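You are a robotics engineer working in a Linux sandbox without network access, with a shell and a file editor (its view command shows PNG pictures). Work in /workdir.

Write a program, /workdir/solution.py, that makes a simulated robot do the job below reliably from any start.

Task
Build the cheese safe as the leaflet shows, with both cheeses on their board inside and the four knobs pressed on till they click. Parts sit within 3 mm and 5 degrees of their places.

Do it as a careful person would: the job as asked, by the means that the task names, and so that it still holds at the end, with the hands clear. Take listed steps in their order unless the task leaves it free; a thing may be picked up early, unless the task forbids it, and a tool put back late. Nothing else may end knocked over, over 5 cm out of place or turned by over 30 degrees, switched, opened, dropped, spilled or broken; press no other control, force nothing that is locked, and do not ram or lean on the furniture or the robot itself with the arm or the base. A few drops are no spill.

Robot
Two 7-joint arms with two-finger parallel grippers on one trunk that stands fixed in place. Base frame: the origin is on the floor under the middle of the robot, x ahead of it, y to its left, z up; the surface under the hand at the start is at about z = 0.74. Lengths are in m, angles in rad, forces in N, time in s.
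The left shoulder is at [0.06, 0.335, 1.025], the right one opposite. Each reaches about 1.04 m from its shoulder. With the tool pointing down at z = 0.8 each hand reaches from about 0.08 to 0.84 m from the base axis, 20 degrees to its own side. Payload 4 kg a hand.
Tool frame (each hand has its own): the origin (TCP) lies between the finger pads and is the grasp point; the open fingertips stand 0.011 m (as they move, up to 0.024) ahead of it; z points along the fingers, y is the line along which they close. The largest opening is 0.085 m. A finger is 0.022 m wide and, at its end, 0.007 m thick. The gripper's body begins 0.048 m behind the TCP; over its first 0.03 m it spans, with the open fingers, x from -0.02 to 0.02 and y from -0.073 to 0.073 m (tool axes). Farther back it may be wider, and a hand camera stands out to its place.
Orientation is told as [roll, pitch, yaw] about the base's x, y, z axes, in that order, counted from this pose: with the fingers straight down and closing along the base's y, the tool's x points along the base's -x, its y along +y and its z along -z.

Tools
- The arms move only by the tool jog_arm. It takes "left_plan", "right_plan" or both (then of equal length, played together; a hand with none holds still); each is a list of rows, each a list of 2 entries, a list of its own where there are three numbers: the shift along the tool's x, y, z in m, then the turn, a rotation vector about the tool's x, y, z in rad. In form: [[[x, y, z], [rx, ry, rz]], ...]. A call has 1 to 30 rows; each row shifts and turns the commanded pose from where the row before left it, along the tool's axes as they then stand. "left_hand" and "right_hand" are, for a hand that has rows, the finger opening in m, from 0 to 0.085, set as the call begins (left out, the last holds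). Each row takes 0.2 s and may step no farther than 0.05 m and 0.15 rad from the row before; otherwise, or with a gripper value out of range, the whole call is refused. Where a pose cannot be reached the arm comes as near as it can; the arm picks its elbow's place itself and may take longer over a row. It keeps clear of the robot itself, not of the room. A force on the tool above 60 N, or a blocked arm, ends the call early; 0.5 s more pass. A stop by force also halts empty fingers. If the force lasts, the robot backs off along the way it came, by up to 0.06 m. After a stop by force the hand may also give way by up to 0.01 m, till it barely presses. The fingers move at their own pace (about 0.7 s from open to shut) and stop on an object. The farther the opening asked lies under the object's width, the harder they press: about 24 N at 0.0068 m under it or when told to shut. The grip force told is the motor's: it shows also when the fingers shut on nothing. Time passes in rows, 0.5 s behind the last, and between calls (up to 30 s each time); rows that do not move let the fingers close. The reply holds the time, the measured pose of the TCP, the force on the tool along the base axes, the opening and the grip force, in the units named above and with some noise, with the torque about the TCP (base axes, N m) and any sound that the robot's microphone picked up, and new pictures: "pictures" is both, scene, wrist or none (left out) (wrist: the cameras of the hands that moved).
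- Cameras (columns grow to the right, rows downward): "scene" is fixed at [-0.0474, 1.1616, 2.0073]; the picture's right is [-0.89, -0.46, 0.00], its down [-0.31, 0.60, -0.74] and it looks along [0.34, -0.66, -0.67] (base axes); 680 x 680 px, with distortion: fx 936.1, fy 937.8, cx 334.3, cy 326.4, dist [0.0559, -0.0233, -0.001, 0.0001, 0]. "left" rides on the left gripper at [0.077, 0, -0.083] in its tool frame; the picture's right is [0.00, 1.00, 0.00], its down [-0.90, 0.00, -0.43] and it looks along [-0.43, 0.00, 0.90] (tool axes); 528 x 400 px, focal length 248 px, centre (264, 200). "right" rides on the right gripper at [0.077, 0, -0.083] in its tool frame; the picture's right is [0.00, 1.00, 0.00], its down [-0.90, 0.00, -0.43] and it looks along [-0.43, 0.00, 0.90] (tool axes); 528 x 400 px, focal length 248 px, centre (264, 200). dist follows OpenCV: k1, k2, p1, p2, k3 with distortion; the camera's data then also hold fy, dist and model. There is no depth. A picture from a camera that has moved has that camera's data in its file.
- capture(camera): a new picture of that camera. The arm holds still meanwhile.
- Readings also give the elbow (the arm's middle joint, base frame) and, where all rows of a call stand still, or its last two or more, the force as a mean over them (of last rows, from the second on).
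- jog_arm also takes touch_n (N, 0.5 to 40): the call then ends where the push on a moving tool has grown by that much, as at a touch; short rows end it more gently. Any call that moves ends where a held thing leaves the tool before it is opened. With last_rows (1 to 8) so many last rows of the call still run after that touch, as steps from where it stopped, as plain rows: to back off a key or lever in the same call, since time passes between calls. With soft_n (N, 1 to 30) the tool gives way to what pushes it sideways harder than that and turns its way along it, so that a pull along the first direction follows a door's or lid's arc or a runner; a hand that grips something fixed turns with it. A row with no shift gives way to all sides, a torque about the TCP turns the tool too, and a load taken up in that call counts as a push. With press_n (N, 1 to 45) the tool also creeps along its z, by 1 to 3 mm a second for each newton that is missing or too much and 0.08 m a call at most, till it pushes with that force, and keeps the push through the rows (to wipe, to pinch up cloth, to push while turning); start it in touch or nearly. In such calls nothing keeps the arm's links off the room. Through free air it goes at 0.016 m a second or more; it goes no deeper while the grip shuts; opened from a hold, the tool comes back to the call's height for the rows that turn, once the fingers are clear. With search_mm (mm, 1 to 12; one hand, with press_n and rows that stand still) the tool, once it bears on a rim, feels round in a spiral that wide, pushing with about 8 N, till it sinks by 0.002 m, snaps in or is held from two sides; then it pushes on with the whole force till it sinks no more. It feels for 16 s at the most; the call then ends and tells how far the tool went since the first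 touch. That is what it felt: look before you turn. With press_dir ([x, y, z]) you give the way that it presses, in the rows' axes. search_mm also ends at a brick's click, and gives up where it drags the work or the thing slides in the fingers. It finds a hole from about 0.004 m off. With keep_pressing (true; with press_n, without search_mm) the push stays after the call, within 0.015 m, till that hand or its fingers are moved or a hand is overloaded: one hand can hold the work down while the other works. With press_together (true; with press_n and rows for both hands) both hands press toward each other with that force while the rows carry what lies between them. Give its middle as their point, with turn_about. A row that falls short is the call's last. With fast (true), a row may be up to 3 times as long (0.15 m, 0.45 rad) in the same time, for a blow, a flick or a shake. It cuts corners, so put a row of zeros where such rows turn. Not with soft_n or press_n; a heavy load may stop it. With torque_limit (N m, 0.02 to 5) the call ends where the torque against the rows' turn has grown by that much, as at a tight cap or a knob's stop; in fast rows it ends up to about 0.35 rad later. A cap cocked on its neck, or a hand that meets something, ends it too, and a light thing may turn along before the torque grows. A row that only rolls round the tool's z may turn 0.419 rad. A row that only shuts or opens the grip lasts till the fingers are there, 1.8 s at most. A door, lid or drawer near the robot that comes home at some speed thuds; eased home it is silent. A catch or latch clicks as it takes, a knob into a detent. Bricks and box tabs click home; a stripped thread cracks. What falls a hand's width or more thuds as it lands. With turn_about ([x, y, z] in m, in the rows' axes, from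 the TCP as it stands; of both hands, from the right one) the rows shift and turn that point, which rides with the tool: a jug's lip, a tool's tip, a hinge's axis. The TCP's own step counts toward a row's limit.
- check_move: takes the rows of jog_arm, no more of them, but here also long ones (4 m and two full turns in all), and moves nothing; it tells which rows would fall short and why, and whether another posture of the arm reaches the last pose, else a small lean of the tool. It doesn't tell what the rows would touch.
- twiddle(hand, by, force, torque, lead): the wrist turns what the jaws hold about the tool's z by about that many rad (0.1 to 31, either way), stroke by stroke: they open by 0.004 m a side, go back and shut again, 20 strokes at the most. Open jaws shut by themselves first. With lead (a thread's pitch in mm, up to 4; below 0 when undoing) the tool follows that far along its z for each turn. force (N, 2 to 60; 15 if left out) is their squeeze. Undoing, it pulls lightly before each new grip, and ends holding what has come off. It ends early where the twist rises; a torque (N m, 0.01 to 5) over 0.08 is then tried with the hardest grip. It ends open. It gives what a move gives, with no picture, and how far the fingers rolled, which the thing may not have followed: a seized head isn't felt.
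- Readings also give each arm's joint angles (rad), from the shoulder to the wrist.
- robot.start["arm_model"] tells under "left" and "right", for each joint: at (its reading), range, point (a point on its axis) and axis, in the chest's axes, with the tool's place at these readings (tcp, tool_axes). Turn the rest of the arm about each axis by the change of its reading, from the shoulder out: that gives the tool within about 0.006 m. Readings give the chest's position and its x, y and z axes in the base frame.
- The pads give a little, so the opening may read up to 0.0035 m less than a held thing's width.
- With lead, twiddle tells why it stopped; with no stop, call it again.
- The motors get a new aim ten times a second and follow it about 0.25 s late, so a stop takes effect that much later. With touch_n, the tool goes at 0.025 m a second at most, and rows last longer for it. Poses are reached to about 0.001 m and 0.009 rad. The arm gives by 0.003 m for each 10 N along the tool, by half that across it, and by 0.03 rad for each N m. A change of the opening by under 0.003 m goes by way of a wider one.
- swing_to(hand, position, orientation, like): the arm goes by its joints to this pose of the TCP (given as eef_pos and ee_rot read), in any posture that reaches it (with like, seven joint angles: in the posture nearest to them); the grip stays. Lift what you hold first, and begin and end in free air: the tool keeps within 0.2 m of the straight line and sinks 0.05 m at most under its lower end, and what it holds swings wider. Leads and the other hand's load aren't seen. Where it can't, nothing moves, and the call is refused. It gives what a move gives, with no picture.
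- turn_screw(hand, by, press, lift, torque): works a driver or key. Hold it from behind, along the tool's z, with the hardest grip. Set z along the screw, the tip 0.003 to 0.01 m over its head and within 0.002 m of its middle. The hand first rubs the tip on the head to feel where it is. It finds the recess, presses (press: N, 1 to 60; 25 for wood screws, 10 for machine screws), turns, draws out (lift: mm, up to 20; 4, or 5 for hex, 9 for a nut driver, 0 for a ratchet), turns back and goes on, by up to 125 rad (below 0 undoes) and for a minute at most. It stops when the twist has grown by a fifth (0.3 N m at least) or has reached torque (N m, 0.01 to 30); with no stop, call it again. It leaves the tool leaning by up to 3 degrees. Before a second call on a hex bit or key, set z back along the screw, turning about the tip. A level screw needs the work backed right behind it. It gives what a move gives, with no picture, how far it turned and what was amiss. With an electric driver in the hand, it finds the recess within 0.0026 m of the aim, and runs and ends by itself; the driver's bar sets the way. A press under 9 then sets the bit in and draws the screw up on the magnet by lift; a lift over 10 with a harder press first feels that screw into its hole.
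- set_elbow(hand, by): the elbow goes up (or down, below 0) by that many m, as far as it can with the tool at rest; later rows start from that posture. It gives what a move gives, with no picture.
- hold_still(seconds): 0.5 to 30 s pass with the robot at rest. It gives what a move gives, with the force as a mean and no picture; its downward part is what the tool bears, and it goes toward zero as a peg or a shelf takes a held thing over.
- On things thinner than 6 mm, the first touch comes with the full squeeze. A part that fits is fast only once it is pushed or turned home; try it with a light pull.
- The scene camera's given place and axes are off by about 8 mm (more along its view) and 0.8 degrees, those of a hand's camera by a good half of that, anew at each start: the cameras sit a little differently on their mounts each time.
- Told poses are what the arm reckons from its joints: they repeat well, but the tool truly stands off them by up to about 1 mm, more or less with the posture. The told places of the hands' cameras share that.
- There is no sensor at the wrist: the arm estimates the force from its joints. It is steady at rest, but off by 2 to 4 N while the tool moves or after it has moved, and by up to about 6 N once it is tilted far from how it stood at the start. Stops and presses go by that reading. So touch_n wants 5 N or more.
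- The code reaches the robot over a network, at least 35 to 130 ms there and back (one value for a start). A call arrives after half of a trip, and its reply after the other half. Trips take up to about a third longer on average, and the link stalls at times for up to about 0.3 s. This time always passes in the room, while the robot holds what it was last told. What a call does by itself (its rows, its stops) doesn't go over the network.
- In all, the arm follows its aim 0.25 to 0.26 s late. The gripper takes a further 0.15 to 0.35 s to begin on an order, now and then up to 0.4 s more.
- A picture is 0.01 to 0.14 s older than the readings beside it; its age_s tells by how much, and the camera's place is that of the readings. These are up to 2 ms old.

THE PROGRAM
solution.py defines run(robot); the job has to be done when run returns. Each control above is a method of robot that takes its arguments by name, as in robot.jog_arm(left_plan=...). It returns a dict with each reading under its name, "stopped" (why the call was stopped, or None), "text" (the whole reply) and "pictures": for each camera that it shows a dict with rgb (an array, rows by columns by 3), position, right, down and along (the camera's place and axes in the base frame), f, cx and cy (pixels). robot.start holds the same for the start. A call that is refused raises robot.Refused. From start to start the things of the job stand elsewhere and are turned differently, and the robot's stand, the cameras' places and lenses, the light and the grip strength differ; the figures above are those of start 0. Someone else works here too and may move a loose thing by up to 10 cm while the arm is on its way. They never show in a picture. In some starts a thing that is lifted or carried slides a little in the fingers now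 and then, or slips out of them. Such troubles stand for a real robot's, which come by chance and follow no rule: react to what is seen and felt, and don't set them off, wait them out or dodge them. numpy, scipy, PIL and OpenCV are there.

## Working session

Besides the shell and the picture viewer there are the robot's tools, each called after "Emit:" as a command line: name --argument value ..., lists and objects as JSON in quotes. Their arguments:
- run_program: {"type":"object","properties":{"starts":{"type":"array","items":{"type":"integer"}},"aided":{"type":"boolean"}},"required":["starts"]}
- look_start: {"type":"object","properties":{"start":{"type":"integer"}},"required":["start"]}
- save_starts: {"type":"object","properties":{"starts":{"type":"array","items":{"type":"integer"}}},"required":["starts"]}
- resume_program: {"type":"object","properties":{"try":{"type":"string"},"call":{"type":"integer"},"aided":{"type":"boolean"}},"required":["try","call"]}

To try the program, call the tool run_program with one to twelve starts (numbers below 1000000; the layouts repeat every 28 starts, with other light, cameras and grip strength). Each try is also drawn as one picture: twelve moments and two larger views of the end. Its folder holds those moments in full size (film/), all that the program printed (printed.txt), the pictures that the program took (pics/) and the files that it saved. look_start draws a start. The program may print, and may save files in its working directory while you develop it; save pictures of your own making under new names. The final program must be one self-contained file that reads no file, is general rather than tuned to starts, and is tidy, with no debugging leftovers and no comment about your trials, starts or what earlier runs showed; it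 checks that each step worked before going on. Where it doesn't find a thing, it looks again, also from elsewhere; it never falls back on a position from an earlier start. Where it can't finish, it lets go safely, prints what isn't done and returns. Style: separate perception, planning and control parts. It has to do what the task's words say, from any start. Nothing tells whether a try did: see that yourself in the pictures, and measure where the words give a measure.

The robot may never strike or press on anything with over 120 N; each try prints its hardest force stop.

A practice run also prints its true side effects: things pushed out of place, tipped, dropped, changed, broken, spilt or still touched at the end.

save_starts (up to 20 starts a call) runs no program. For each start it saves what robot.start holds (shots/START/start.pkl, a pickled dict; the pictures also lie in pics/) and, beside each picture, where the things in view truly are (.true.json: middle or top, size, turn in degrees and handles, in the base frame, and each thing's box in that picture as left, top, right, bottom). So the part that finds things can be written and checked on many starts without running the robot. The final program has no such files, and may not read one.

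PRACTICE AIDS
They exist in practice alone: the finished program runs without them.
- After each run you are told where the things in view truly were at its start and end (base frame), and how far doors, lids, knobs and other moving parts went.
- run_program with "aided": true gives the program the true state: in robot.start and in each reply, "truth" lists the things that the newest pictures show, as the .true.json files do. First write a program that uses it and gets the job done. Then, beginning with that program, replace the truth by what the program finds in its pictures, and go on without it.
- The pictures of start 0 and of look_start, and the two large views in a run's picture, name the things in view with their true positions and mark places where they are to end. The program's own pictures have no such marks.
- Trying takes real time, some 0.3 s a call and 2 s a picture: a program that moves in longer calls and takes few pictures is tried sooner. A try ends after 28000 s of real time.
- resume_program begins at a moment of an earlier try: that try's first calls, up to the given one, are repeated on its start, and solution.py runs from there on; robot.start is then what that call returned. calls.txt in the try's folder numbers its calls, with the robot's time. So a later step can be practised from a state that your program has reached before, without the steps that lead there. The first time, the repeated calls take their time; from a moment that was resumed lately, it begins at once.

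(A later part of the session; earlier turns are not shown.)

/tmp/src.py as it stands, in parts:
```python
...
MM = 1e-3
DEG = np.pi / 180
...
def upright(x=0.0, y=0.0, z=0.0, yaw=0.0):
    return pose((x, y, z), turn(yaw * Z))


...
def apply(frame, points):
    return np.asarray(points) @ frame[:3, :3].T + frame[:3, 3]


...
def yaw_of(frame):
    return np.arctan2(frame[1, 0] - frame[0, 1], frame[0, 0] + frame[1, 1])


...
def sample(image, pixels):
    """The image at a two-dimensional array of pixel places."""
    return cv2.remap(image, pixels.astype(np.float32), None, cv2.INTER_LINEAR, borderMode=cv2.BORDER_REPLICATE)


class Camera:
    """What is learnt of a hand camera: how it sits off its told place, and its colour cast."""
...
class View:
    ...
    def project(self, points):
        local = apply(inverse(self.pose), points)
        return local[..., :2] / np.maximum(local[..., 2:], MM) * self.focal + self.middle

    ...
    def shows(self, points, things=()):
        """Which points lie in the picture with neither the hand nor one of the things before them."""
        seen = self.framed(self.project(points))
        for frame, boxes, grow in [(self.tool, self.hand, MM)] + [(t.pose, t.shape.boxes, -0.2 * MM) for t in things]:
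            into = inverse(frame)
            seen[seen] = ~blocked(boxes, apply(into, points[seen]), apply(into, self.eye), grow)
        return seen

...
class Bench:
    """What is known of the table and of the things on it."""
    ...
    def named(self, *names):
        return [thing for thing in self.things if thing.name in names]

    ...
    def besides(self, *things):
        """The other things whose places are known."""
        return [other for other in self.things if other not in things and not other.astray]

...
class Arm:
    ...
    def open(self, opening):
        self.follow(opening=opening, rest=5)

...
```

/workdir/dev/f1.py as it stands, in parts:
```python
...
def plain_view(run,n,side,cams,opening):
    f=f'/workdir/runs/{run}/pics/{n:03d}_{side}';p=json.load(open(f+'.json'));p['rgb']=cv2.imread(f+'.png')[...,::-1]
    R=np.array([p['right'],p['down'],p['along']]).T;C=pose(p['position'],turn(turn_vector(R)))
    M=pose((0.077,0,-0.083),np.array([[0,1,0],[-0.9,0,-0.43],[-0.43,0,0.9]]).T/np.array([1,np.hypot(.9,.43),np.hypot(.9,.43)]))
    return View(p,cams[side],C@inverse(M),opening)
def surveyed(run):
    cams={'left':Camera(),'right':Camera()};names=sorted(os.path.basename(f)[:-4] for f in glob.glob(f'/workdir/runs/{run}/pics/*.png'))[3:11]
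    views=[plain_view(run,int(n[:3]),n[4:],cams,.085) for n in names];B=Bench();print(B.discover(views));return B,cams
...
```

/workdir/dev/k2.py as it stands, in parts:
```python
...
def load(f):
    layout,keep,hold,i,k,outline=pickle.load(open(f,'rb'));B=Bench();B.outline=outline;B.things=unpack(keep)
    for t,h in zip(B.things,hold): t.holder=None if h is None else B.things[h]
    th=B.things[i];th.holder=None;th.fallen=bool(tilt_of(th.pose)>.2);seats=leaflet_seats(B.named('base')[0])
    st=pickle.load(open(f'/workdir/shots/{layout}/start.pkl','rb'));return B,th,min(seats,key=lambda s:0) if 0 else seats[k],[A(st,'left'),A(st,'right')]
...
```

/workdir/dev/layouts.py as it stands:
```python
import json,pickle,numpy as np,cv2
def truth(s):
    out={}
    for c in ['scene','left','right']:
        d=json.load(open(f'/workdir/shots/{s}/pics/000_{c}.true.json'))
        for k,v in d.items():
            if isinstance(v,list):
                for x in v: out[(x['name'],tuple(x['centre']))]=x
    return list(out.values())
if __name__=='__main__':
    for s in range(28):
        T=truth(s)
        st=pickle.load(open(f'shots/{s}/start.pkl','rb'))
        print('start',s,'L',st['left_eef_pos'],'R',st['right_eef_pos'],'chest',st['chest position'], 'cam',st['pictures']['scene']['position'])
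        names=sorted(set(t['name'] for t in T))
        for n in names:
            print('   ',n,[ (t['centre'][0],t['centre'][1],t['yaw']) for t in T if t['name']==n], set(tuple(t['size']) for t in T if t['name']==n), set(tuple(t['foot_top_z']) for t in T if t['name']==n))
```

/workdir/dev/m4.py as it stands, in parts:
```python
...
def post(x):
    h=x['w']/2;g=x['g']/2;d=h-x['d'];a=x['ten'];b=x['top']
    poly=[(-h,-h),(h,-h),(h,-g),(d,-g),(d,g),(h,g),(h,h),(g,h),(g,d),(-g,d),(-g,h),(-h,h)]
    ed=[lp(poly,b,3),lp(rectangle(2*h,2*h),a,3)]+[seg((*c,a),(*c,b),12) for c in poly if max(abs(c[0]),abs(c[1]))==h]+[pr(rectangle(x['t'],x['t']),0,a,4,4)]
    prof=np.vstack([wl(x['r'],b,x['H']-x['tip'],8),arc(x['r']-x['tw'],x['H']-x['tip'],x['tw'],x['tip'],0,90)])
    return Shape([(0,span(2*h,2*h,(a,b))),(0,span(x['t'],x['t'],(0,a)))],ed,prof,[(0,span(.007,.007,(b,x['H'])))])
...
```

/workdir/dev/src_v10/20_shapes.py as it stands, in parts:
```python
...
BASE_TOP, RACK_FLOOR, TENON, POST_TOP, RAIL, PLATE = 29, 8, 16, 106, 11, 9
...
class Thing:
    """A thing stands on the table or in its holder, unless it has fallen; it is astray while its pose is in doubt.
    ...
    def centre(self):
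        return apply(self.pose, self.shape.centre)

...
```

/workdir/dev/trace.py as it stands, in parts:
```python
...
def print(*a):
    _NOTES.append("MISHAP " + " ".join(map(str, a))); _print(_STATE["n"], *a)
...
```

Emit:
run_program --starts '[224,225,226,227,228,229,230,231,232,233,234,235]'

```text
start 224: the program ran to its end; ended at 898 s after 285 calls; force stops 0; side effects: none; picture: runs/037_start224/film.png
truly, at the start (base frame, m): cheese safe base middle [0.496, -0.152, 0.757], turned -88.0 degrees; corner post middle [0.493, 0.169, 0.811], turned -94.0 degrees; corner post middle [0.489, 0.119, 0.811], turned -94.0 degrees; corner post middle [0.486, 0.069, 0.811], turned -94.0 degrees; corner post middle [0.483, 0.02, 0.811], turned -94.0 degrees; short gauze panel middle [0.561, -0.377, 0.792], turned -95.0 degrees; short gauze panel middle [0.601, -0.381, 0.792], turned -95.0 degrees; long gauze panel middle [0.641, -0.384, 0.792], turned -95.0 degrees; long gauze panel middle [0.681, -0.388, 0.792], turned -95.0 degrees; cheese board middle [0.66, -0.07, 0.758], turned 85.0 degrees; small goat cheese middle [0.845, -0.498, 0.755], turned 128.0 degrees; small goat cheese middle [0.7, -0.565, 0.755], turned 81.0 degrees; cheese safe roof middle [0.643, 0.127, 0.761], turned -85.0 degrees; wooden knob middle [0.852, 0.199, 0.753], turned -37.0 degrees; wooden knob middle [0.754, 0.292, 0.753], turned 162.0 degrees; wooden knob middle [0.653, 0.399, 0.753], turned -153.0 degrees
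truly, at the end (base frame, m): cheese safe base middle [0.496, -0.152, 0.757], turned -88.0 degrees; corner post middle [0.556, -0.23, 0.817], turned 92.0 degrees; corner post middle [0.549, -0.07, 0.816], turned -178.0 degrees; corner post middle [0.443, -0.234, 0.816], turned 2.0 degrees; short gauze panel middle [0.5, -0.232, 0.813], turned -178.0 degrees; long gauze panel middle [0.553, -0.15, 0.813], turned -88.0 degrees; cheese board middle [0.497, -0.152, 0.787], turned 92.0 degrees; small goat cheese middle [0.498, -0.185, 0.793], turned 173.0 degrees; cheese safe roof middle [0.496, -0.152, 0.88], turned -88.0 degrees; wooden knob middle [0.437, -0.074, 0.882], turned -36.0 degrees; wooden knob middle [0.549, -0.07, 0.882], turned 120.0 degrees; wooden knob middle [0.443, -0.234, 0.882], turned 133.0 degrees; wooden knob middle [0.556, -0.23, 0.882], turned 96.0 degrees
the cheese safe is built

start 225: the program ran to its end; ended at 954 s after 307 calls; force stops 0; side effects: none; picture: runs/037_start225/film.png
truly, at the start (base frame, m): cheese safe base middle [0.692, -0.174, 0.757], turned 10.0 degrees; corner post middle [0.575, 0.221, 0.811], turned -90.0 degrees; corner post middle [0.575, 0.171, 0.811], turned -90.0 degrees; corner post middle [0.575, 0.121, 0.811], turned -90.0 degrees; corner post middle [0.574, 0.071, 0.811], turned -90.0 degrees; short gauze panel middle [0.694, -0.398, 0.792], turned -98.0 degrees; short gauze panel middle [0.734, -0.404, 0.792], turned -98.0 degrees; long gauze panel middle [0.774, -0.41, 0.792], turned -98.0 degrees; long gauze panel middle [0.813, -0.415, 0.792], turned -98.0 degrees; cheese board middle [0.509, -0.167, 0.758], turned 95.0 degrees; small goat cheese middle [0.722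, -0.646, 0.755], turned 20.0 degrees; small goat cheese middle [0.505, -0.384, 0.755], turned -161.0 degrees; cheese safe roof middle [0.698, 0.089, 0.761], turned -89.0 degrees; wooden knob middle [0.578, -0.049, 0.753], turned 71.0 degrees; wooden knob middle [0.813, 0.046, 0.753], turned -4.0 degrees; wooden knob middle [0.497, 0.102, 0.753], turned 6.0 degrees
truly, at the end (base frame, m): cheese safe base middle [0.626, -0.19, 0.757], turned 10.0 degrees; corner post middle [0.538, -0.149, 0.817], turned -80.0 degrees; corner post middle [0.557, -0.259, 0.816], turned 10.0 degrees; corner post middle [0.696, -0.121, 0.816], turned -170.0 degrees; short gauze panel middle [0.547, -0.204, 0.813], turned -80.0 degrees; long gauze panel middle [0.636, -0.246, 0.813], turned -170.0 degrees; long gauze panel middle [0.617, -0.135, 0.813], turned -170.0 degrees; cheese board middle [0.625, -0.192, 0.787], turned 10.0 degrees; small goat cheese middle [0.592, -0.197, 0.793], turned 60.0 degrees; small goat cheese middle [0.66, -0.185, 0.793], turned -152.0 degrees; cheese safe roof middle [0.627, -0.191, 0.88], turned -170.0 degrees; wooden knob middle [0.557, -0.259, 0.882], turned -23.0 degrees; wooden knob middle [0.538, -0.149, 0.882], turned -55.0 degrees; wooden knob middle [0.715, -0.232, 0.882], turned -14.0 degrees; wooden knob middle [0.696, -0.121, 0.882], turned -130.0 degrees
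the cheese isn't where it was; looking again
the cheese safe is built

start 226: the program ran to its end; ended at 827 s after 276 calls; force stops 0; side effects: none; picture: runs/037_start226/film.png
truly, at the start (base frame, m): cheese safe base middle [0.612, -0.201, 0.757], turned -149.0 degrees; corner post middle [0.509, 0.12, 0.811], turned -96.0 degrees; corner post middle [0.503, 0.071, 0.811], turned -96.0 degrees; corner post middle [0.498, 0.021, 0.811], turned -96.0 degrees; corner post middle [0.493, -0.029, 0.811], turned -96.0 degrees; short gauze panel middle [0.595, -0.438, 0.792], turned -89.0 degrees; short gauze panel middle [0.635, -0.437, 0.792], turned -89.0 degrees; long gauze panel middle [0.675, -0.437, 0.792], turned -89.0 degrees; long gauze panel middle [0.715, -0.437, 0.792], turned -89.0 degrees; cheese board middle [0.479, -0.502, 0.758], turned -44.0 degrees; small goat cheese middle [0.648, -0.64, 0.755], turned 114.0 degrees; small goat cheese middle [0.455, -0.37, 0.755], turned 135.0 degrees; cheese safe roof middle [0.719, 0.06, 0.761], turned -81.0 degrees; wooden knob middle [0.409, 0.039, 0.753], turned 75.0 degrees; wooden knob middle [0.673, 0.203, 0.753], turned 47.0 degrees; wooden knob middle [0.867, 0.132, 0.753], turned -115.0 degrees
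truly, at the end (base frame, m): cheese safe base middle [0.612, -0.201, 0.757], turned -149.0 degrees; corner post middle [0.515, -0.195, 0.817], turned -59.0 degrees; corner post middle [0.573, -0.291, 0.816], turned 31.0 degrees; short gauze panel middle [0.544, -0.243, 0.813], turned -58.0 degrees; long gauze panel middle [0.642, -0.249, 0.813], turned 31.0 degrees; long gauze panel middle [0.583, -0.154, 0.813], turned 31.0 degrees; cheese board middle [0.613, -0.202, 0.787], turned 31.0 degrees; small goat cheese middle [0.584, -0.219, 0.793], turned -178.0 degrees; cheese safe roof middle [0.612, -0.201, 0.88], turned -149.0 degrees; wooden knob middle [0.71, -0.208, 0.882], turned 61.0 degrees; wooden knob middle [0.573, -0.291, 0.882], turned 49.0 degrees; wooden knob middle [0.515, -0.195, 0.882], turned -143.0 degrees; wooden knob middle [0.652, -0.112, 0.882], turned -45.0 degrees
the cheese safe is built

start 227: the program ran to its end; ended at 935 s after 300 calls; force stops 0; side effects: none; picture: runs/037_start227/film.png
truly, at the start (base frame, m): cheese safe base middle [0.617, -0.151, 0.757], turned -87.0 degrees; corner post middle [0.444, 0.149, 0.811], turned -76.0 degrees; corner post middle [0.456, 0.1, 0.811], turned -76.0 degrees; corner post middle [0.468, 0.052, 0.811], turned -76.0 degrees; corner post middle [0.48, 0.003, 0.811], turned -76.0 degrees; short gauze panel middle [0.54, -0.364, 0.792], turned -93.0 degrees; short gauze panel middle [0.58, -0.366, 0.792], turned -93.0 degrees; long gauze panel middle [0.62, -0.368, 0.792], turned -93.0 degrees; long gauze panel middle [0.659, -0.37, 0.792], turned -93.0 degrees; cheese board middle [0.427, -0.319, 0.758], turned 152.0 degrees; small goat cheese middle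 [0.556, -0.559, 0.755], turned 3.0 degrees; small goat cheese middle [0.771, -0.558, 0.755], turned -121.0 degrees; cheese safe roof middle [0.632, 0.138, 0.761], turned -78.0 degrees; wooden knob middle [0.452, 0.292, 0.753], turned 76.0 degrees; wooden knob middle [0.471, 0.211, 0.753], turned -70.0 degrees; wooden knob middle [0.636, 0.363, 0.753], turned -140.0 degrees
truly, at the end (base frame, m): cheese safe base middle [0.617, -0.151, 0.757], turned -87.0 degrees; corner post middle [0.558, -0.074, 0.817], turned -88.0 degrees; corner post middle [0.565, -0.234, 0.816], turned 3.0 degrees; short gauze panel middle [0.621, -0.23, 0.813], turned 3.0 degrees; long gauze panel middle [0.561, -0.153, 0.813], turned 93.0 degrees; cheese safe roof middle [0.618, -0.151, 0.88], turned -87.0 degrees; wooden knob middle [0.67, -0.068, 0.882], turned 18.0 degrees; wooden knob middle [0.677, -0.228, 0.882], turned -128.0 degrees; wooden knob middle [0.558, -0.074, 0.882], turned -166.0 degrees; wooden knob middle [0.565, -0.234, 0.882], turned -17.0 degrees; panel holder middle [0.599, -0.367, 0.754], turned -93.0 degrees
the cheese isn't where it was; looking again
the cheese safe is built

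start 228: the program ran to its end; ended at 965 s after 312 calls; force stops 0; side effects: none; picture: runs/037_start228/film.png
truly, at the start (base frame, m): cheese safe base middle [0.493, -0.034, 0.757], turned 5.0 degrees; corner post middle [0.494, 0.304, 0.811], turned -115.0 degrees; corner post middle [0.473, 0.259, 0.811], turned -115.0 degrees; corner post middle [0.452, 0.213, 0.811], turned -115.0 degrees; corner post middle [0.431, 0.168, 0.811], turned -115.0 degrees; short gauze panel middle [0.599, -0.247, 0.792], turned -79.0 degrees; short gauze panel middle [0.638, -0.239, 0.792], turned -79.0 degrees; long gauze panel middle [0.678, -0.232, 0.792], turned -79.0 degrees; long gauze panel middle [0.717, -0.224, 0.792], turned -79.0 degrees; cheese board middle [0.478, -0.283, 0.758], turned -138.0 degrees; small goat cheese middle [0.617, -0.501, 0.755], turned -75.0 degrees; small goat cheese middle [0.614, -0.384, 0.755], turned 4.0 degrees; cheese safe roof middle [0.637, 0.251, 0.761], turned -91.0 degrees; wooden knob middle [0.773, 0.468, 0.753], turned -56.0 degrees; wooden knob middle [0.423, 0.392, 0.753], turned 165.0 degrees; wooden knob middle [0.787, 0.37, 0.753], turned 156.0 degrees
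truly, at the end (base frame, m): cheese safe base middle [0.493, -0.034, 0.757], turned 5.0 degrees; corner post middle [0.409, 0.015, 0.817], turned -85.0 degrees; corner post middle [0.418, -0.097, 0.816], turned 5.0 degrees; long gauze panel middle [0.498, -0.09, 0.813], turned 5.0 degrees; cheese board middle [0.493, -0.034, 0.787], turned -175.0 degrees; small goat cheese middle [0.459, -0.036, 0.793], turned 83.0 degrees; cheese safe roof middle [0.493, -0.035, 0.88], turned -175.0 degrees; wooden knob middle [0.418, -0.097, 0.882], turned -142.0 degrees; wooden knob middle [0.568, 0.028, 0.882], turned 124.0 degrees; wooden knob middle [0.409, 0.015, 0.882], turned 145.0 degrees; wooden knob middle [0.577, -0.084, 0.882], turned 17.0 degrees
the short panel caught on a post; trying again
the short panel caught on a post; trying again
the cheese safe is built

start 229: the program ran to its end; ended at 3317 s after 1137 calls; force stops 0; side effects: none; picture: runs/037_start229/film.png
truly, at the start (base frame, m): cheese safe base middle [0.442, -0.137, 0.757], turned -179.0 degrees; corner post middle [0.428, 0.241, 0.811], turned -84.0 degrees; corner post middle [0.434, 0.191, 0.811], turned -84.0 degrees; corner post middle [0.439, 0.141, 0.811], turned -84.0 degrees; corner post middle [0.444, 0.092, 0.811], turned -84.0 degrees; short gauze panel middle [0.519, -0.359, 0.792], turned -77.0 degrees; short gauze panel middle [0.558, -0.35, 0.792], turned -77.0 degrees; long gauze panel middle [0.597, -0.341, 0.792], turned -77.0 degrees; long gauze panel middle [0.636, -0.332, 0.792], turned -77.0 degrees; cheese board middle [0.632, -0.543, 0.758], turned -139.0 degrees; small goat cheese middle [0.386, -0.541, 0.755], turned -28.0 degrees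; small goat cheese middle [0.738, -0.42, 0.755], turned -28.0 degrees; cheese safe roof middle [0.586, 0.191, 0.761], turned -84.0 degrees; wooden knob middle [0.507, 0.356, 0.753], turned 40.0 degrees; wooden knob middle [0.613, 0.343, 0.753], turned 143.0 degrees; wooden knob middle [0.528, 0.036, 0.753], turned -59.0 degrees
truly, at the end (base frame, m): cheese safe base middle [0.442, -0.137, 0.757], turned -179.0 degrees; corner post middle [0.523, -0.192, 0.816], turned 91.0 degrees; corner post middle [0.521, -0.079, 0.816], turned 91.0 degrees; corner post middle [0.361, -0.082, 0.816], turned -89.0 degrees; corner post middle [0.363, -0.195, 0.816], turned 1.0 degrees; short gauze panel middle [0.518, -0.358, 0.792], turned -77.0 degrees; short gauze panel middle [0.558, -0.35, 0.792], turned -77.0 degrees; long gauze panel middle [0.597, -0.341, 0.792], turned -77.0 degrees; long gauze panel middle [0.636, -0.331, 0.792], turned -77.0 degrees; cheese board middle [0.442, -0.137, 0.787], turned -179.0 degrees; small goat cheese middle [0.409, -0.137, 0.793], turned 18.0 degrees; small goat cheese middle [0.476, -0.137, 0.793], turned -12.0 degrees; cheese safe roof middle [0.586, 0.191, 0.761], turned -84.0 degrees; wooden knob middle [0.507, 0.356, 0.753], turned 40.0 degrees; wooden knob middle [0.613, 0.343, 0.753], turned 143.0 degrees; wooden knob middle [0.528, 0.036, 0.753], turned -59.0 degrees
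 post; trying again
the short panel caught on a post; trying again
the short panel can't be put in; looking again
the short panel caught on a post; trying again
the short panel caught on a post; trying again
the short panel caught on a post; trying again
the short panel can't be put in; looking again
the short panel caught on a post; trying again
the short panel caught on a post; trying again
the short panel caught on a post; trying again
the short panel can't be put in; looking again
the short panel caught on a post; trying again
the short panel caught on a post; trying again
the short panel caught on a post; trying again
the short panel can't be put in; looking again
the short panel caught on a post; trying again
the short panel caught on a post; trying again
the short panel caught on a post; trying again
the short panel can't be put in; looking again
the short panel caught on a post; trying again
the short panel caught on a post; trying again
the short panel caught on a post; trying again
the short panel can't be put in; looking again
the short panel caught on a post; trying again
the short panel caught on a post; trying again
the short panel caught on a post; trying again
the short panel can't be put in; looking again
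the short panel caught on a post; trying again
the short panel caught on a post; trying again
the short panel caught on a post; trying again
the short panel can't be put in; looking again
the short panel caught on a post; trying again
the short panel caught on a post; trying again
the short panel caught on a post; trying again
the short panel can't be put in; looking again
the short panel caught on a post; trying again
the short panel caught on a post; trying again
the short panel caught on a post; trying again
the short panel can't be put in; looking again
the short panel caught on a post; trying again
the short panel caught on a post; trying again
the short panel caught on a post; trying again
the short panel can't be put in; looking again
the short panel caught on a post; trying again
the short panel caught on a post; trying again
the short panel caught on a post; trying again
the short panel can't be put in; looking again
the short panel caught on a post; trying again
the short panel caught on a post; trying again
the short panel caught on a post; trying again
the short panel can't be put in; looking again
stopping: giving up on a short panel
not in place: short panel, short panel, long panel, long panel, roof, knob, knob, knob, knob

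start 230: the program ran to its end; ended at 845 s after 280 calls; force stops 0; side effects: none; picture: runs/037_start230/film.png
truly, at the start (base frame, m): cheese safe base middle [0.582, -0.146, 0.757], turned 83.0 degrees; corner post middle [0.517, 0.218, 0.811], turned -95.0 degrees; corner post middle [0.512, 0.168, 0.811], turned -95.0 degrees; corner post middle [0.508, 0.119, 0.811], turned -95.0 degrees; corner post middle [0.503, 0.069, 0.811], turned -95.0 degrees; short gauze panel middle [0.602, -0.371, 0.792], turned -90.0 degrees; short gauze panel middle [0.642, -0.371, 0.792], turned -90.0 degrees; long gauze panel middle [0.682, -0.371, 0.792], turned -90.0 degrees; long gauze panel middle [0.722, -0.371, 0.792], turned -90.0 degrees; cheese board middle [0.475, -0.372, 0.758], turned -126.0 degrees; small goat cheese middle [0.613, -0.597, 0.755], turned 148.0 degrees; small goat cheese middle [0.828, -0.538, 0.755], turned -100.0 degrees; cheese safe roof middle [0.656, 0.199, 0.761], turned 102.0 degrees; wooden knob middle [0.78, 0.345, 0.753], turned 114.0 degrees; wooden knob middle [0.792, 0.111, 0.753], turned 47.0 degrees; wooden knob middle [0.917, 0.113, 0.753], turned 70.0 degrees
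truly, at the end (base frame, m): cheese safe base middle [0.582, -0.146, 0.757], turned 83.0 degrees; corner post middle [0.536, -0.061, 0.816], turned -97.0 degrees; corner post middle [0.517, -0.219, 0.816], turned -7.0 degrees; short gauze panel middle [0.573, -0.226, 0.813], turned -7.0 degrees; long gauze panel middle [0.526, -0.141, 0.813], turned 83.0 degrees; cheese board middle [0.582, -0.146, 0.787], turned -97.0 degrees; cheese safe roof middle [0.583, -0.146, 0.88], turned 83.0 degrees; wooden knob middle [0.628, -0.233, 0.882], turned 77.0 degrees; wooden knob middle [0.536, -0.061, 0.882], turned -19.0 degrees; wooden knob middle [0.517, -0.219, 0.882], turned -12.0 degrees; wooden knob middle [0.648, -0.074, 0.882], turned 67.0 degrees
the cheese safe is built

start 231: the program ran to its end; ended at 782 s after 267 calls; force stops 0; side effects: none; picture: runs/037_start231/film.png
truly, at the start (base frame, m): cheese safe base middle [0.652, -0.229, 0.757], turned -177.0 degrees; corner post middle [0.504, 0.1, 0.811], turned -118.0 degrees; corner post middle [0.481, 0.056, 0.811], turned -118.0 degrees; corner post middle [0.457, 0.012, 0.811], turned -118.0 degrees; corner post middle [0.434, -0.032, 0.811], turned -118.0 degrees; short gauze panel middle [0.555, -0.444, 0.792], turned -109.0 degrees; short gauze panel middle [0.593, -0.458, 0.792], turned -109.0 degrees; long gauze panel middle [0.631, -0.471, 0.792], turned -109.0 degrees; long gauze panel middle [0.668, -0.484, 0.792], turned -109.0 degrees; cheese board middle [0.441, -0.237, 0.758], turned -79.0 degrees; small goat cheese middle [0.754, -0.67, 0.755], turned 119.0 degrees; small goat cheese middle [0.451, -0.355, 0.755], turned 173.0 degrees; cheese safe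 roof middle [0.713, 0.091, 0.761], turned 2.0 degrees; wooden knob middle [0.566, 0.314, 0.753], turned 45.0 degrees; wooden knob middle [0.518, 0.203, 0.753], turned 56.0 degrees; wooden knob middle [0.682, -0.089, 0.753], turned -166.0 degrees
truly, at the end (base frame, m): cheese safe base middle [0.652, -0.229, 0.757], turned -177.0 degrees; corner post middle [0.735, -0.281, 0.817], turned 93.0 degrees; corner post middle [0.57, -0.177, 0.817], turned -87.0 degrees; corner post middle [0.575, -0.288, 0.816], turned 3.0 degrees; short gauze panel middle [0.573, -0.232, 0.813], turned -87.0 degrees; long gauze panel middle [0.655, -0.284, 0.813], turned -178.0 degrees; cheese safe roof middle [0.652, -0.228, 0.88], turned 2.0 degrees; wooden knob middle [0.57, -0.177, 0.882], turned 149.0 degrees; wooden knob middle [0.575, -0.288, 0.882], turned 18.0 degrees; wooden knob middle [0.735, -0.281, 0.882], turned 29.0 degrees; wooden knob middle [0.73, -0.169, 0.882], turned 16.0 degrees; panel holder middle [0.612, -0.464, 0.754], turned -109.0 degrees
the cheese safe is built

start 232: the program ran to its end; ended at 933 s after 310 calls; force stops 0; side effects: none; picture: runs/037_start232/film.png
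truly, at the start (base frame, m): cheese safe base middle [0.673, -0.156, 0.757], turned -91.0 degrees; corner post middle [0.525, 0.181, 0.811], turned -105.0 degrees; corner post middle [0.513, 0.133, 0.811], turned -105.0 degrees; corner post middle [0.5, 0.085, 0.811], turned -105.0 degrees; corner post middle [0.487, 0.036, 0.811], turned -105.0 degrees; short gauze panel middle [0.604, -0.41, 0.792], turned -82.0 degrees; short gauze panel middle [0.644, -0.405, 0.792], turned -82.0 degrees; long gauze panel middle [0.683, -0.399, 0.792], turned -82.0 degrees; long gauze panel middle [0.723, -0.394, 0.792], turned -82.0 degrees; cheese board middle [0.495, -0.381, 0.758], turned -49.0 degrees; small goat cheese middle [0.503, -0.559, 0.755], turned -130.0 degrees; small goat cheese middle [0.76, -0.574, 0.755], turned -43.0 degrees; cheese safe roof middle [0.699, 0.084, 0.761], turned 86.0 degrees; wooden knob middle [0.618, 0.243, 0.753], turned -179.0 degrees; wooden knob middle [0.815, 0.19, 0.753], turned -3.0 degrees; wooden knob middle [0.744, 0.318, 0.753], turned 67.0 degrees
truly, at the end (base frame, m): cheese safe base middle [0.673, -0.156, 0.757], turned -91.0 degrees; corner post middle [0.729, -0.237, 0.816], turned 90.0 degrees; corner post middle [0.618, -0.076, 0.816], turned -90.0 degrees; corner post middle [0.617, -0.236, 0.816], turned -1.0 degrees; long gauze panel middle [0.618, -0.157, 0.813], turned 90.0 degrees; cheese safe roof middle [0.674, -0.157, 0.88], turned 89.0 degrees; wooden knob middle [0.73, -0.077, 0.882], turned 135.0 degrees; wooden knob middle [0.618, -0.076, 0.882], turned -65.0 degrees; wooden knob middle [0.729, -0.237, 0.882], turned 22.0 degrees; wooden knob middle [0.617, -0.236, 0.882], turned 135.0 degrees
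the cheese isn't where it was; looking again
the cheese safe is built

start 233: the program ran to its end; ended at 895 s after 283 calls; force stops 0; side effects: none; picture: runs/037_start233/film.png
truly, at the start (base frame, m): cheese safe base middle [0.611, -0.113, 0.757], turned 84.0 degrees; corner post middle [0.431, 0.241, 0.811], turned -86.0 degrees; corner post middle [0.434, 0.191, 0.811], turned -86.0 degrees; corner post middle [0.438, 0.141, 0.811], turned -86.0 degrees; corner post middle [0.442, 0.091, 0.811], turned -86.0 degrees; short gauze panel middle [0.59, -0.335, 0.792], turned -90.0 degrees; short gauze panel middle [0.63, -0.335, 0.792], turned -90.0 degrees; long gauze panel middle [0.67, -0.335, 0.792], turned -90.0 degrees; long gauze panel middle [0.71, -0.335, 0.792], turned -90.0 degrees; cheese board middle [0.448, -0.36, 0.758], turned -170.0 degrees; small goat cheese middle [0.789, -0.523, 0.755], turned -105.0 degrees; small goat cheese middle [0.621, -0.499, 0.755], turned 13.0 degrees; cheese safe roof middle [0.626, 0.111, 0.761], turned 167.0 degrees; wooden knob middle [0.699, 0.291, 0.753], turned 115.0 degrees; wooden knob middle [0.666, 0.353, 0.753], turned -111.0 degrees; wooden knob middle [0.49, 0.339, 0.753], turned 56.0 degrees
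truly, at the end (base frame, m): cheese safe base middle [0.611, -0.113, 0.757], turned 84.0 degrees; corner post middle [0.563, -0.028, 0.816], turned -95.0 degrees; corner post middle [0.547, -0.187, 0.816], turned -6.0 degrees; short gauze panel middle [0.619, -0.034, 0.813], turned -6.0 degrees; short gauze panel middle [0.604, -0.193, 0.813], turned 175.0 degrees; long gauze panel middle [0.556, -0.108, 0.813], turned -96.0 degrees; cheese board middle [0.612, -0.112, 0.787], turned -96.0 degrees; small goat cheese middle [0.615, -0.078, 0.793], turned 97.0 degrees; cheese safe roof middle [0.611, -0.113, 0.88], turned 84.0 degrees; wooden knob middle [0.547, -0.187, 0.882], turned 109.0 degrees; wooden knob middle [0.563, -0.028, 0.882], turned -163.0 degrees; wooden knob middle [0.675, -0.039, 0.882], turned 51.0 degrees; wooden knob middle [0.659, -0.198, 0.882], turned 143.0 degrees
the cheese safe is built

start 234: the program ran to its end; ended at 1138 s after 350 calls; force stops 0; side effects: none; picture: runs/037_start234/film.png
truly, at the start (base frame, m): cheese safe base middle [0.574, -0.156, 0.757], turned 150.0 degrees; corner post middle [0.494, 0.197, 0.811], turned -89.0 degrees; corner post middle [0.495, 0.147, 0.811], turned -89.0 degrees; corner post middle [0.496, 0.097, 0.811], turned -89.0 degrees; corner post middle [0.497, 0.047, 0.811], turned -89.0 degrees; short gauze panel middle [0.622, -0.432, 0.792], turned -84.0 degrees; short gauze panel middle [0.661, -0.428, 0.792], turned -84.0 degrees; long gauze panel middle [0.701, -0.423, 0.792], turned -84.0 degrees; long gauze panel middle [0.741, -0.419, 0.792], turned -84.0 degrees; cheese board middle [0.431, -0.531, 0.758], turned -106.0 degrees; small goat cheese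 middle [0.456, -0.358, 0.755], turned 23.0 degrees; small goat cheese middle [0.574, -0.689, 0.755], turned -91.0 degrees; cheese safe roof middle [0.627, 0.101, 0.761], turned -88.0 degrees; wooden knob middle [0.8, 0.231, 0.753], turned -143.0 degrees; wooden knob middle [0.797, 0.158, 0.753], turned 178.0 degrees; wooden knob middle [0.814, 0.288, 0.753], turned 29.0 degrees
truly, at the end (base frame, m): cheese safe base middle [0.574, -0.156, 0.757], turned 150.0 degrees; corner post middle [0.671, -0.147, 0.817], turned 150.0 degrees; corner post middle [0.615, -0.244, 0.816], turned 59.0 degrees; corner post middle [0.533, -0.067, 0.816], turned -120.0 degrees; corner post middle [0.477, -0.164, 0.817], turned -30.0 degrees; short gauze panel middle [0.643, -0.196, 0.813], turned 60.0 degrees; short gauze panel middle [0.505, -0.115, 0.813], turned 60.0 degrees; long gauze panel middle [0.602, -0.107, 0.813], turned -30.0 degrees; long gauze panel middle [0.546, -0.204, 0.813], turned -30.0 degrees; cheese board middle [0.575, -0.155, 0.787], turned -30.0 degrees; small goat cheese middle [0.546, -0.139, 0.793], turned 9.0 degrees; small goat cheese middle [0.604, -0.172, 0.793], turned -76.0 degrees; cheese safe roof middle [0.574, -0.155, 0.88], turned -30.0 degrees; wooden knob middle [0.533, -0.067, 0.882], turned -44.0 degrees; wooden knob middle [0.671, -0.147, 0.882], turned 163.0 degrees; wooden knob middle [0.477, -0.164, 0.882], turned 29.0 degrees
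the knob fell out of the fingers; looking again
the knob needs a closer look; looking again
the cheese safe is built

start 235: the program ran to its end; ended at 1461 s after 404 calls; force stops 0; side effects: none; picture: runs/037_start235/film.png
truly, at the start (base frame, m): cheese safe base middle [0.476, -0.045, 0.757], turned 179.0 degrees; corner post middle [0.459, 0.238, 0.811], turned -97.0 degrees; corner post middle [0.454, 0.188, 0.811], turned -97.0 degrees; corner post middle [0.448, 0.138, 0.811], turned -97.0 degrees; corner post middle [0.442, 0.089, 0.811], turned -97.0 degrees; short gauze panel middle [0.582, -0.343, 0.792], turned -87.0 degrees; short gauze panel middle [0.622, -0.341, 0.792], turned -87.0 degrees; long gauze panel middle [0.662, -0.338, 0.792], turned -87.0 degrees; long gauze panel middle [0.702, -0.336, 0.792], turned -87.0 degrees; cheese board middle [0.399, -0.243, 0.758], turned -64.0 degrees; small goat cheese middle [0.511, -0.21, 0.755], turned -125.0 degrees; small goat cheese middle [0.457, -0.412, 0.755], turned -75.0 degrees; cheese safe roof middle [0.594, 0.198, 0.761], turned -90.0 degrees; wooden knob middle [0.55, 0.406, 0.753], turned 145.0 degrees; wooden knob middle [0.381, 0.089, 0.753], turned -78.0 degrees; wooden knob middle [0.752, 0.156, 0.753], turned -63.0 degrees
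truly, at the end (base frame, m): cheese safe base middle [0.476, -0.045, 0.757], turned 179.0 degrees; corner post middle [0.556, -0.102, 0.816], turned 89.0 degrees; corner post middle [0.397, 0.011, 0.816], turned -91.0 degrees; corner post middle [0.396, -0.101, 0.816], turned -1.0 degrees; long gauze panel middle [0.476, -0.102, 0.813], turned 0.0 degrees; cheese board middle [0.477, -0.045, 0.787], turned 0.0 degrees; small goat cheese middle [0.443, -0.045, 0.793], turned -63.0 degrees; cheese safe roof middle [0.476, -0.045, 0.88], turned 179.0 degrees; wooden knob middle [0.556, 0.01, 0.882], turned 114.0 degrees; wooden knob middle [0.396, -0.101, 0.882], turned 45.0 degrees; wooden knob middle [0.397, 0.011, 0.882], turned -64.0 degrees; wooden knob middle [0.556, -0.102, 0.882], turned -3.0 degrees
the cheese slipped out; looking again
the roof fell out of the fingers; looking again
the knob fell out of the fingers; looking again
the cheese safe is built
```

```bash
cd /workdir/dev
ls ../runs/037_start229/pics | grep png | head -70 | tr '\n' ' '; sed -n 60,150p ../runs/037_start229/calls.txt | cut -c1-130 | head -5; cat f1.py | head -50; cat lib.py | head -70
```

```text
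000_left.png 000_right.png 000_scene.png 005_left.png 008_left.png 011_left.png 014_left.png 018_right.png 021_right.png 024_right.png 027_right.png 030_right.png 033_right.png 038_right.png 040_right.png 041_right.png 044_right.png 050_right.png 053_right.png 058_right.png 059_right.png 061_right.png 065_right.png 068_right.png 070_right.png 076_right.png 077_right.png 079_right.png 083_right.png 085_right.png 088_right.png 094_right.png 095_right.png 096_right.png 1000_right.png 1001_left.png 1003_right.png 1004_left.png 1005_right.png 1006_left.png 1007_right.png 1008_left.png 100_right.png 1010_right.png 1011_left.png 1013_right.png 1014_left.png 1015_right.png 1016_left.png 1017_right.png 1018_left.png 1019_right.png 1020_left.png 1023_right.png 1025_left.png 1026_right.png 1027_left.png 1028_right.png 1029_left.png 1034_right.png 1038_right.png 1042_right.png 1044_right.png 1048_right.png 1052_left.png 1055_left.png 1057_left.png 1059_left.png 105_right.png 1062_right.png 60 237.7 s jog_arm
61 239.7 s jog_arm
62 241.2 s jog_arm
63 244.8 s jog_arm
64 245.8 s jog_arm
# views from the pictures of a run without a log
from lib import *
import json
def plain_view(run,n,side,cams,opening):
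    f=f'/workdir/runs/{run}/pics/{n:03d}_{side}';p=json.load(open(f+'.json'));p['rgb']=cv2.imread(f+'.png')[...,::-1]
    R=np.array([p['right'],p['down'],p['along']]).T;C=pose(p['position'],turn(turn_vector(R)))
    M=pose((0.077,0,-0.083),np.array([[0,1,0],[-0.9,0,-0.43],[-0.43,0,0.9]]).T/np.array([1,np.hypot(.9,.43),np.hypot(.9,.43)]))
    return View(p,cams[side],C@inverse(M),opening)
def surveyed(run):
    cams={'left':Camera(),'right':Camera()};names=sorted(os.path.basename(f)[:-4] for f in glob.glob(f'/workdir/runs/{run}/pics/*.png'))[3:11]
    views=[plain_view(run,int(n[:3]),n[4:],cams,.085) for n in names];B=Bench();print(B.discover(views));return B,cams
import os
import glob,time
from util import *
from layouts import truth
exec(compile(''.join(open(f).read() for f in sorted(glob.glob('/workdir/dev/src/*.py'))),'/tmp/src.py','exec'))
open('/tmp/src.py','w').write(''.join(open(f).read() for f in sorted(glob.glob('/workdir/dev/src/*.py'))))
RUNS=['010_start35','010_start47','010_start52']+[f'011_start{n}' for n in (29,33,39,43,45,48,51,54)]
def tool_of(o,side): return pose(o[side+'_eef_pos'],Rotation.from_euler('xyz',o[side+'_ee_rot']).as_matrix()@np.diag([-1.,1,-1]))
def views_of(S,cams=None):
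    cams=cams or {'left':Camera(),'right':Camera()}
    return [View(s['pic'],cams[s['side']],tool_of(s['out'],s['side']),s['out'][s['side']+'_width']) for s in S],cams
def draw(view,things,others=(),scale=2,crop=None,gamma=0.7):
    im=cv2.resize((255*(view.rgb/255)**gamma).astype(np.uint8),None,fx=scale,fy=scale,interpolation=cv2.INTER_CUBIC)
    e=Edges(view,things,others,3)
    if len(e.points):
        _,tr=e.nearest(np.zeros(len(e.points)),0.8);uv=view.project(e.points)
        for u,t in zip(uv,tr): cv2.circle(im,tuple(np.round(((u+.5)*scale-.5)*16).astype(int).tolist()),12,(0,255,255) if t>.4 else (255,0,255),-1,cv2.LINE_AA,4)
        if crop:
            c=np.clip(((uv.min(0)+uv.max(0))/2).astype(int),crop,view.size-crop);im=im[(c[1]-crop)*scale:(c[1]+crop)*scale,(c[0]-crop)*scale:(c[0]+crop)*scale]
    return im
PANELS={100:PARTS['short panel'],148:PARTS['long panel']}
SHAPES={'base':BASE,'post':POST,'short panel':PANELS[100],'long panel':PANELS[148],'board':BOARD,'cheese':CHEESE,'roof':ROOF,'knob':KNOB,'post rack':POST_RACK,'panel rack':PANEL_RACK,'leaflet':LEAFLET}
_C={}
def run_data(run):
    if run not in _C: _C[run]=({s['n']:s for s in pics(run)},pickle.load(open(rundir(run)+'/fits.pkl','rb')))
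    return _C[run]
def unpack(L): return [Thing(n,SHAPES[n],p.copy()) for n,p in L]
def view_at(run,n):
    P,F=run_data(run);s=P[n];cam=Camera();cam.balance=np.ones(3,np.float32)
    c=[f for f in F if f['n'] in P and P[f['n']]['side']==s['side']]
    if c: cam.mount=min(c,key=lambda f:abs(f['n']-n))['mount']
    return View(s['pic'],cam,tool_of(s['out'],s['side']),s['out'][s['side']+'_width'])
def fits_at(run,n): return [f for f in run_data(run)[1] if f['n']==n]
def overlay(run,n,scale=2,at=None,half=(132,100),dots=True,gamma=.7,only=None):
    v=view_at(run,n);im=cv2.resize((255*(v.rgb/255)**gamma).astype(np.uint8),None,fx=scale,fy=scale,interpolation=cv2.INTER_CUBIC)
    for i,f in enumerate(fits_at(run,n) if dots else []):
        if only is not None and i not in only: continue
        e=Edges(v,[t.moved(f['change']) for t in unpack(f['things'])],unpack(f['others']),3)
        if not len(e.points): continue
        _,tr=e.nearest(np.zeros(len(e.points)),0.8)
        for u,t in zip(v.project(e.points),tr): cv2.circle(im,tuple(np.round(((u+.5)*scale-.5)*16).astype(int).tolist()),14,(0,255,255) if t>.4 else (255,0,255),-1,cv2.LINE_AA,4)
    if at is not None:
        c=np.clip(np.array(at,int),half,v.size-half);im=im[(c[1]-half[1])*scale:(c[1]+half[1])*scale,(c[0]-half[0])*scale:(c[0]+half[0])*scale]
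    return im
```

View /workdir/runs/037_start229/film.png

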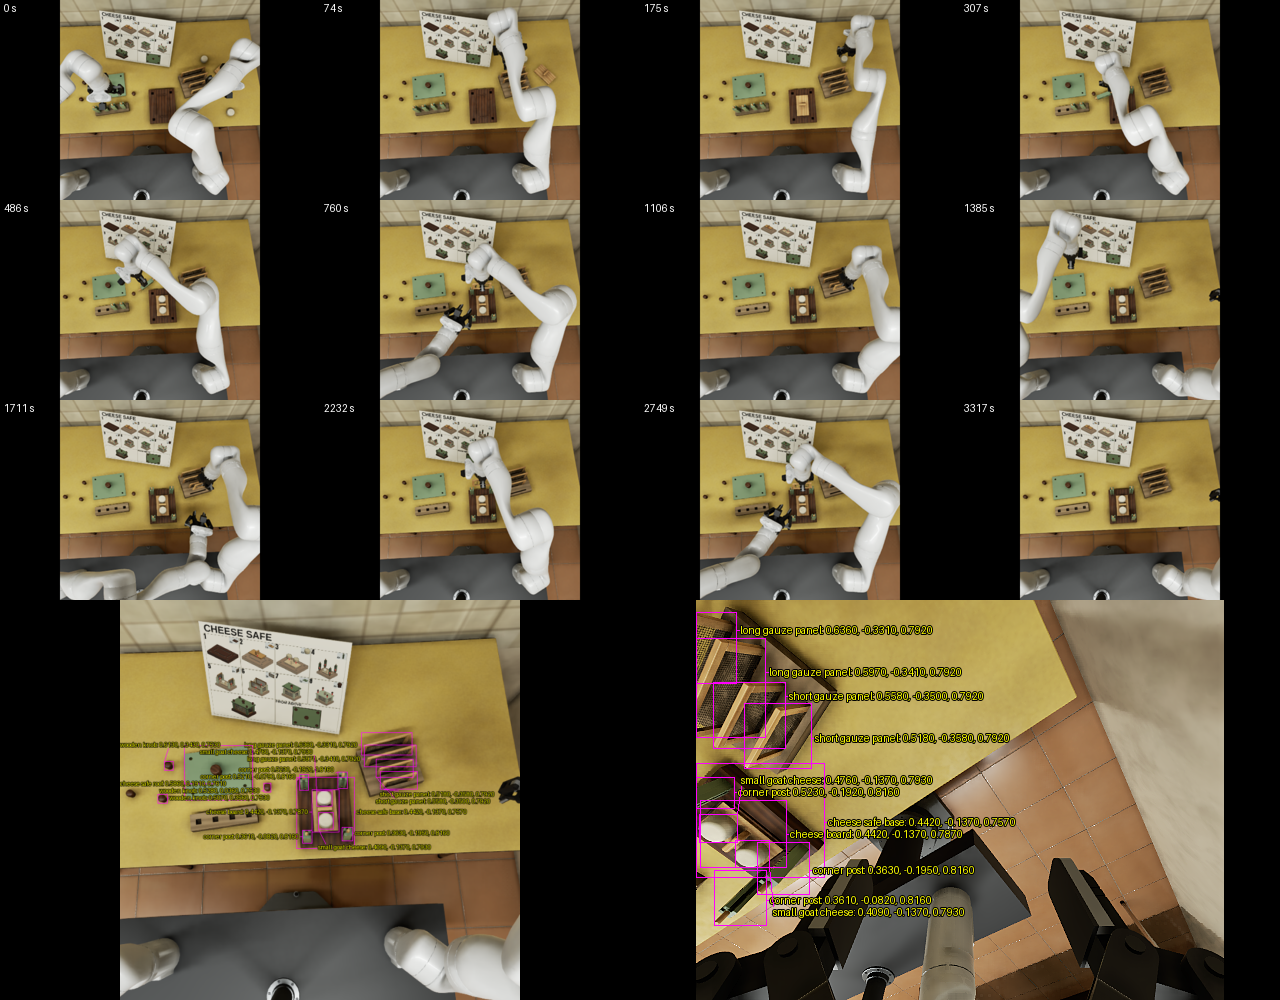

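```bash
cd /workdir/dev; cat > g2.py <<'E'
from f1 import *
import sys
run='037_start229'
def dark(B,post,views):
    strip = np.array([(11, 0, z) for z in range(30, 101, 10)] + [(8, 0, POST_TOP + 0.1)] * 3) * MM
    darkness = np.zeros(4)
    for quarter, view in itertools.product(range(4), views):
        frame = post.pose @ upright(yaw=quarter * np.pi / 2)
        points = apply(frame, strip[:, None] + np.outer((-7.2, 0, 7.2), Y) * MM)
        seen = view.shows(points.reshape(-1, 3), [post, *B.besides(post)]).reshape(-1, 3).all(axis=1)
        pixels = view.project(points)
        left, middle, right = np.log(sample(view.rgb, pixels).sum(axis=2) + 20).T
        width = np.linalg.norm(pixels[:, 0] - pixels[:, 2], axis=1)
        darkness[quarter] += np.sum(seen * width * (np.clip(np.minimum(left, right) - middle, 0, 0.5) - 0.15))
    return darkness
if __name__=='__main__':
    B,cams=surveyed(run);names=sorted(os.path.basename(f)[:-4] for f in glob.glob(f'/workdir/runs/{run}/pics/*.png') if len(os.path.basename(f).split('_')[0])==3)
    views=[plain_view(run,int(n[:3]),n[4:],cams,.085) for n in names[3:11]]
    for p in B.named('post'): print(p.centre.round(3),round(yaw_of(p.pose)/DEG),dark(B,p,views).round())
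    print(names[11:70])
    pickle.dump((B.height,[(t.name,t.pose) for t in B.things],{k:(c.mount,c.balance) for k,c in cams.items()}),open('/tmp/b229.pkl','wb'))
    ims=[]
    for n in names[11:70]:
        v=plain_view(run,int(n[:3]),n[4:],cams,.036)
        d=[np.linalg.norm((p.centre-(v.told@cams[n[4:]].mount)[:3,3])[:2]) for p in B.named('post')]
        if min(d)<0.11: print(n,np.round(d,2),(v.told[:3,3]).round(3),[dark(B,p,[v]).round() for p in B.named('post') if np.linalg.norm((p.centre-v.told[:3,3])[:2])<0.03])
E
OMP_NUM_THREADS=1 python g2.py; grep -n "^POST\b" -A6 src/20_shapes.py
```

```text
[]
[0.443 0.091 0.812] -84 [ 96. 169. -38.   0.]
[0.438 0.141 0.812] -84 [106. 168. -39.  -4.]
[0.433 0.19  0.812] -84 [116. 159. -12.  -5.]
[0.428 0.24  0.812] -84 [136. 153.  -4.  -4.]
['030_right', '033_right', '038_right', '040_right', '041_right', '044_right', '050_right', '053_right', '058_right', '059_right', '061_right', '065_right', '068_right', '070_right', '076_right', '077_right', '079_right', '083_right', '085_right', '088_right', '094_right', '095_right', '096_right', '100_right', '105_right', '108_right', '111_right', '115_right', '117_right', '122_right', '125_right', '130_right', '133_right', '141_right', '145_right', '150_left', '153_left', '158_right', '162_right', '164_right', '169_right', '174_left', '176_left', '181_left', '184_right', '185_right', '192_right', '193_right', '194_right', '197_right', '202_left', '204_left', '207_left', '208_left', '209_left', '214_left', '219_right', '221_right', '224_right']
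085_right [0.23 0.18 0.13 0.08] [0.421 0.317 1.006] []
088_right [0.23 0.18 0.13 0.08] [0.422 0.318 0.922] []
105_right [0.18 0.13 0.08 0.03] [0.426 0.267 1.008] [array([  0., -11.,  65., -11.])]
108_right [0.18 0.13 0.08 0.03] [0.426 0.267 0.924] [array([  0., -19.,  32., -19.])]
122_right [0.07 0.12 0.17 0.22] [0.438 0.018 1.048] []
130_right [0.05 0.08 0.12 0.17] [0.497 0.083 0.911] []
133_right [0.05 0.08 0.12 0.17] [0.496 0.084 0.841] []
153_left [0.08 0.1  0.13 0.17] [0.528 0.098 1.049] []
164_right [0.07 0.11 0.15 0.2 ] [0.502 0.05  1.048] []
202_left [0.08 0.13 0.18 0.23] [0.45  0.014 1.006] []
204_left [0.08 0.13 0.18 0.23] [0.45  0.013 0.923] []
219_right [0.09 0.08 0.09 0.13] [0.513 0.148 1.009] []
221_right [0.1  0.08 0.09 0.13] [0.514 0.149 0.924] []
155:POST = post_shape()
156-ROOF = Shape([("green", span(200, 150, (0, PLATE)))],
157-             [prism(rectangle(200, 150), 0, PLATE), *[ring(*at, PLATE, 5.25) for at in CORNERS]],
158-             ("dark", arc(13.4, PLATE, 0.01, 0.01, -90, 0),
159-              arc(8, 34.5, 7.9, 7, -45, 0), arc(8, 34.5, 7.9, 7.5, 0, 90)))
160-KNOB = Shape(lathe=("dark", arc(9.3, 0, 0.01, 0.01, -90, 0), wall(9.3, 0, 12),
161-                    arc(0, 18.7, 11.4, 8, -45, 0), arc(0, 18.7, 11.4, 7.3, 0, 90)), symmetry=0)
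```

```bash
cd /workdir/dev; cat > g3.py <<'E'
from g2 import *
h,T,M=pickle.load(open('/tmp/b229.pkl','rb'));B=Bench();B.height=h;B.things=[Thing(n,SHAPES[n],p) for n,p in T]
cams={k:Camera() for k in M}
for k in M: cams[k].mount,cams[k].balance=M[k]
posts=B.named('post');ims=[]
for n,i in ((88,3),(108,2)):
    v=plain_view(run,n,'right',cams,.036);p=posts[i];print(n,dark(B,p,[v]).round())
    c=v.project(apply(p.pose,np.array([0,0,.08]))).astype(int);im=cv2.resize((255*(v.rgb/255)**.7).astype(np.uint8),None,fx=4,fy=4,interpolation=cv2.INTER_CUBIC)
    ims.append(im[max(c[1]-60,0)*4:(c[1]+60)*4,(c[0]-60)*4:(c[0]+60)*4]);B.things.remove(p)
cv2.imwrite('a.png',np.hstack(ims)[...,::-1])
E
OMP_NUM_THREADS=1 python g3.py; sed -n 84,135p ../runs/037_start229/calls.txt | awk '{printf "%s:%s:%s ",$1,$2,substr($4,1,3)}'; sed -n 128,155p src/20_shapes.py
```

```text
88 [  0.  27. -46. -12.]
108 [  0.  27. -40. -12.]
84:296.9:jog 85:298.6:jog 86:305.4:jog 87:306.7:hol 88:309.1:jog 89:310.1:jog 90:313.3:jog 91:314.3:jog 92:315.4:jog 93:323.6:swi 94:324.8:jog 95:326.5:jog 96:333.2:jog 97:335.2:jog 98:336.2:jog 99:352.9:jog 100:363.0:swi 101:365.6:jog 102:372.1:jog 103:373.1:jog 104:375.9:jog 105:378.2:jog 106:379.9:jog 107:386.8:jog 108:387.6:jog 109:388.9:hol 110:392.8:jog 111:393.7:jog 112:394.9:jog 113:409.7:swi 114:410.9:jog 115:412.7:jog 116:413.7:jog 117:422.6:swi 118:426.9:jog 119:432.3:jog 120:435.9:jog 121:436.9:jog 122:453.2:jog 123:461.9:swi 124:466.2:jog 125:471.6:jog 126:472.7:jog 127:476.8:swi 128:478.0:jog 129:479.8:jog 130:485.4:jog 131:486.4:jog 132:487.5:jog 133:500.2:swi 134:501.4:jog 135:503.2:jog     rails = np.insert(rectangle(length - RAIL, 88 - RAIL, 0, 44), 1, 0, axis=1)
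    return Shape([("light", span(length, 6, (76, 88))), (None, span(length, 6, (0, 76)))],
                 [prism(rectangle(length, 6), 0, 88), *[loop(np.insert(window, 1, y, axis=1)) for y in (-3, 3)]],
                 reversible=True, paint=loop(rails)[::2, :3])


def leaflet_shape():
    """A sheet that leans back along x over a flat stand; it is found by where its white foot meets the table."""
    slope = np.array([np.cos(60 * DEG), 0, np.sin(60 * DEG)])
    sheet = [up * slope + side * Y for up, side in rectangle(297, 420, 148.5)]
    skin = [up * slope + side * Y for up in np.linspace(0, 297, 21) for side in np.linspace(-210, 210, 29)]
    skin += [185 * X + side * Y for side in np.linspace(-210, 210, 29)]
    return Shape([("white", span((0, 12), 420, (-1, 0))), ("table", span((-12, 0), 420, (-1, 0)))], [loop(sheet)],
                 symmetry=1, skin=np.array(skin))


CORNERS = rectangle(160, 112)
POST_HOLES = (-75, -25, 25, 75)
PANEL_SLOTS = {-60: "short panel", -20: "short panel", 20: "long panel", 60: "long panel"}
BASE_TOP, RACK_FLOOR, TENON, POST_TOP, RAIL, PLATE = 29, 8, 16, 106, 11, 9

BASE = Shape([("dark", span(206, 158, (0, BASE_TOP)))],
             [prism(rectangle(206, 158), 0, BASE_TOP), *[level(rectangle(15, 15, *at), BASE_TOP) for at in CORNERS]])
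BOARD = Shape([("light", span(124, 72, (0, 8))), (None, span(14, 44, (8, 36)))], [prism(rectangle(124, 72), 0, 8)])
CHEESE = Shape(lathe=("white", arc(19.5, 12, 2.8, 12, -90, 0), arc(18.3, 12, 4, 17.7, 0, 90)),
               symmetry=0, reversible=True)
CHEESE_ON_SIDE = turn(106 * DEG * X)
POST = post_shape()
```

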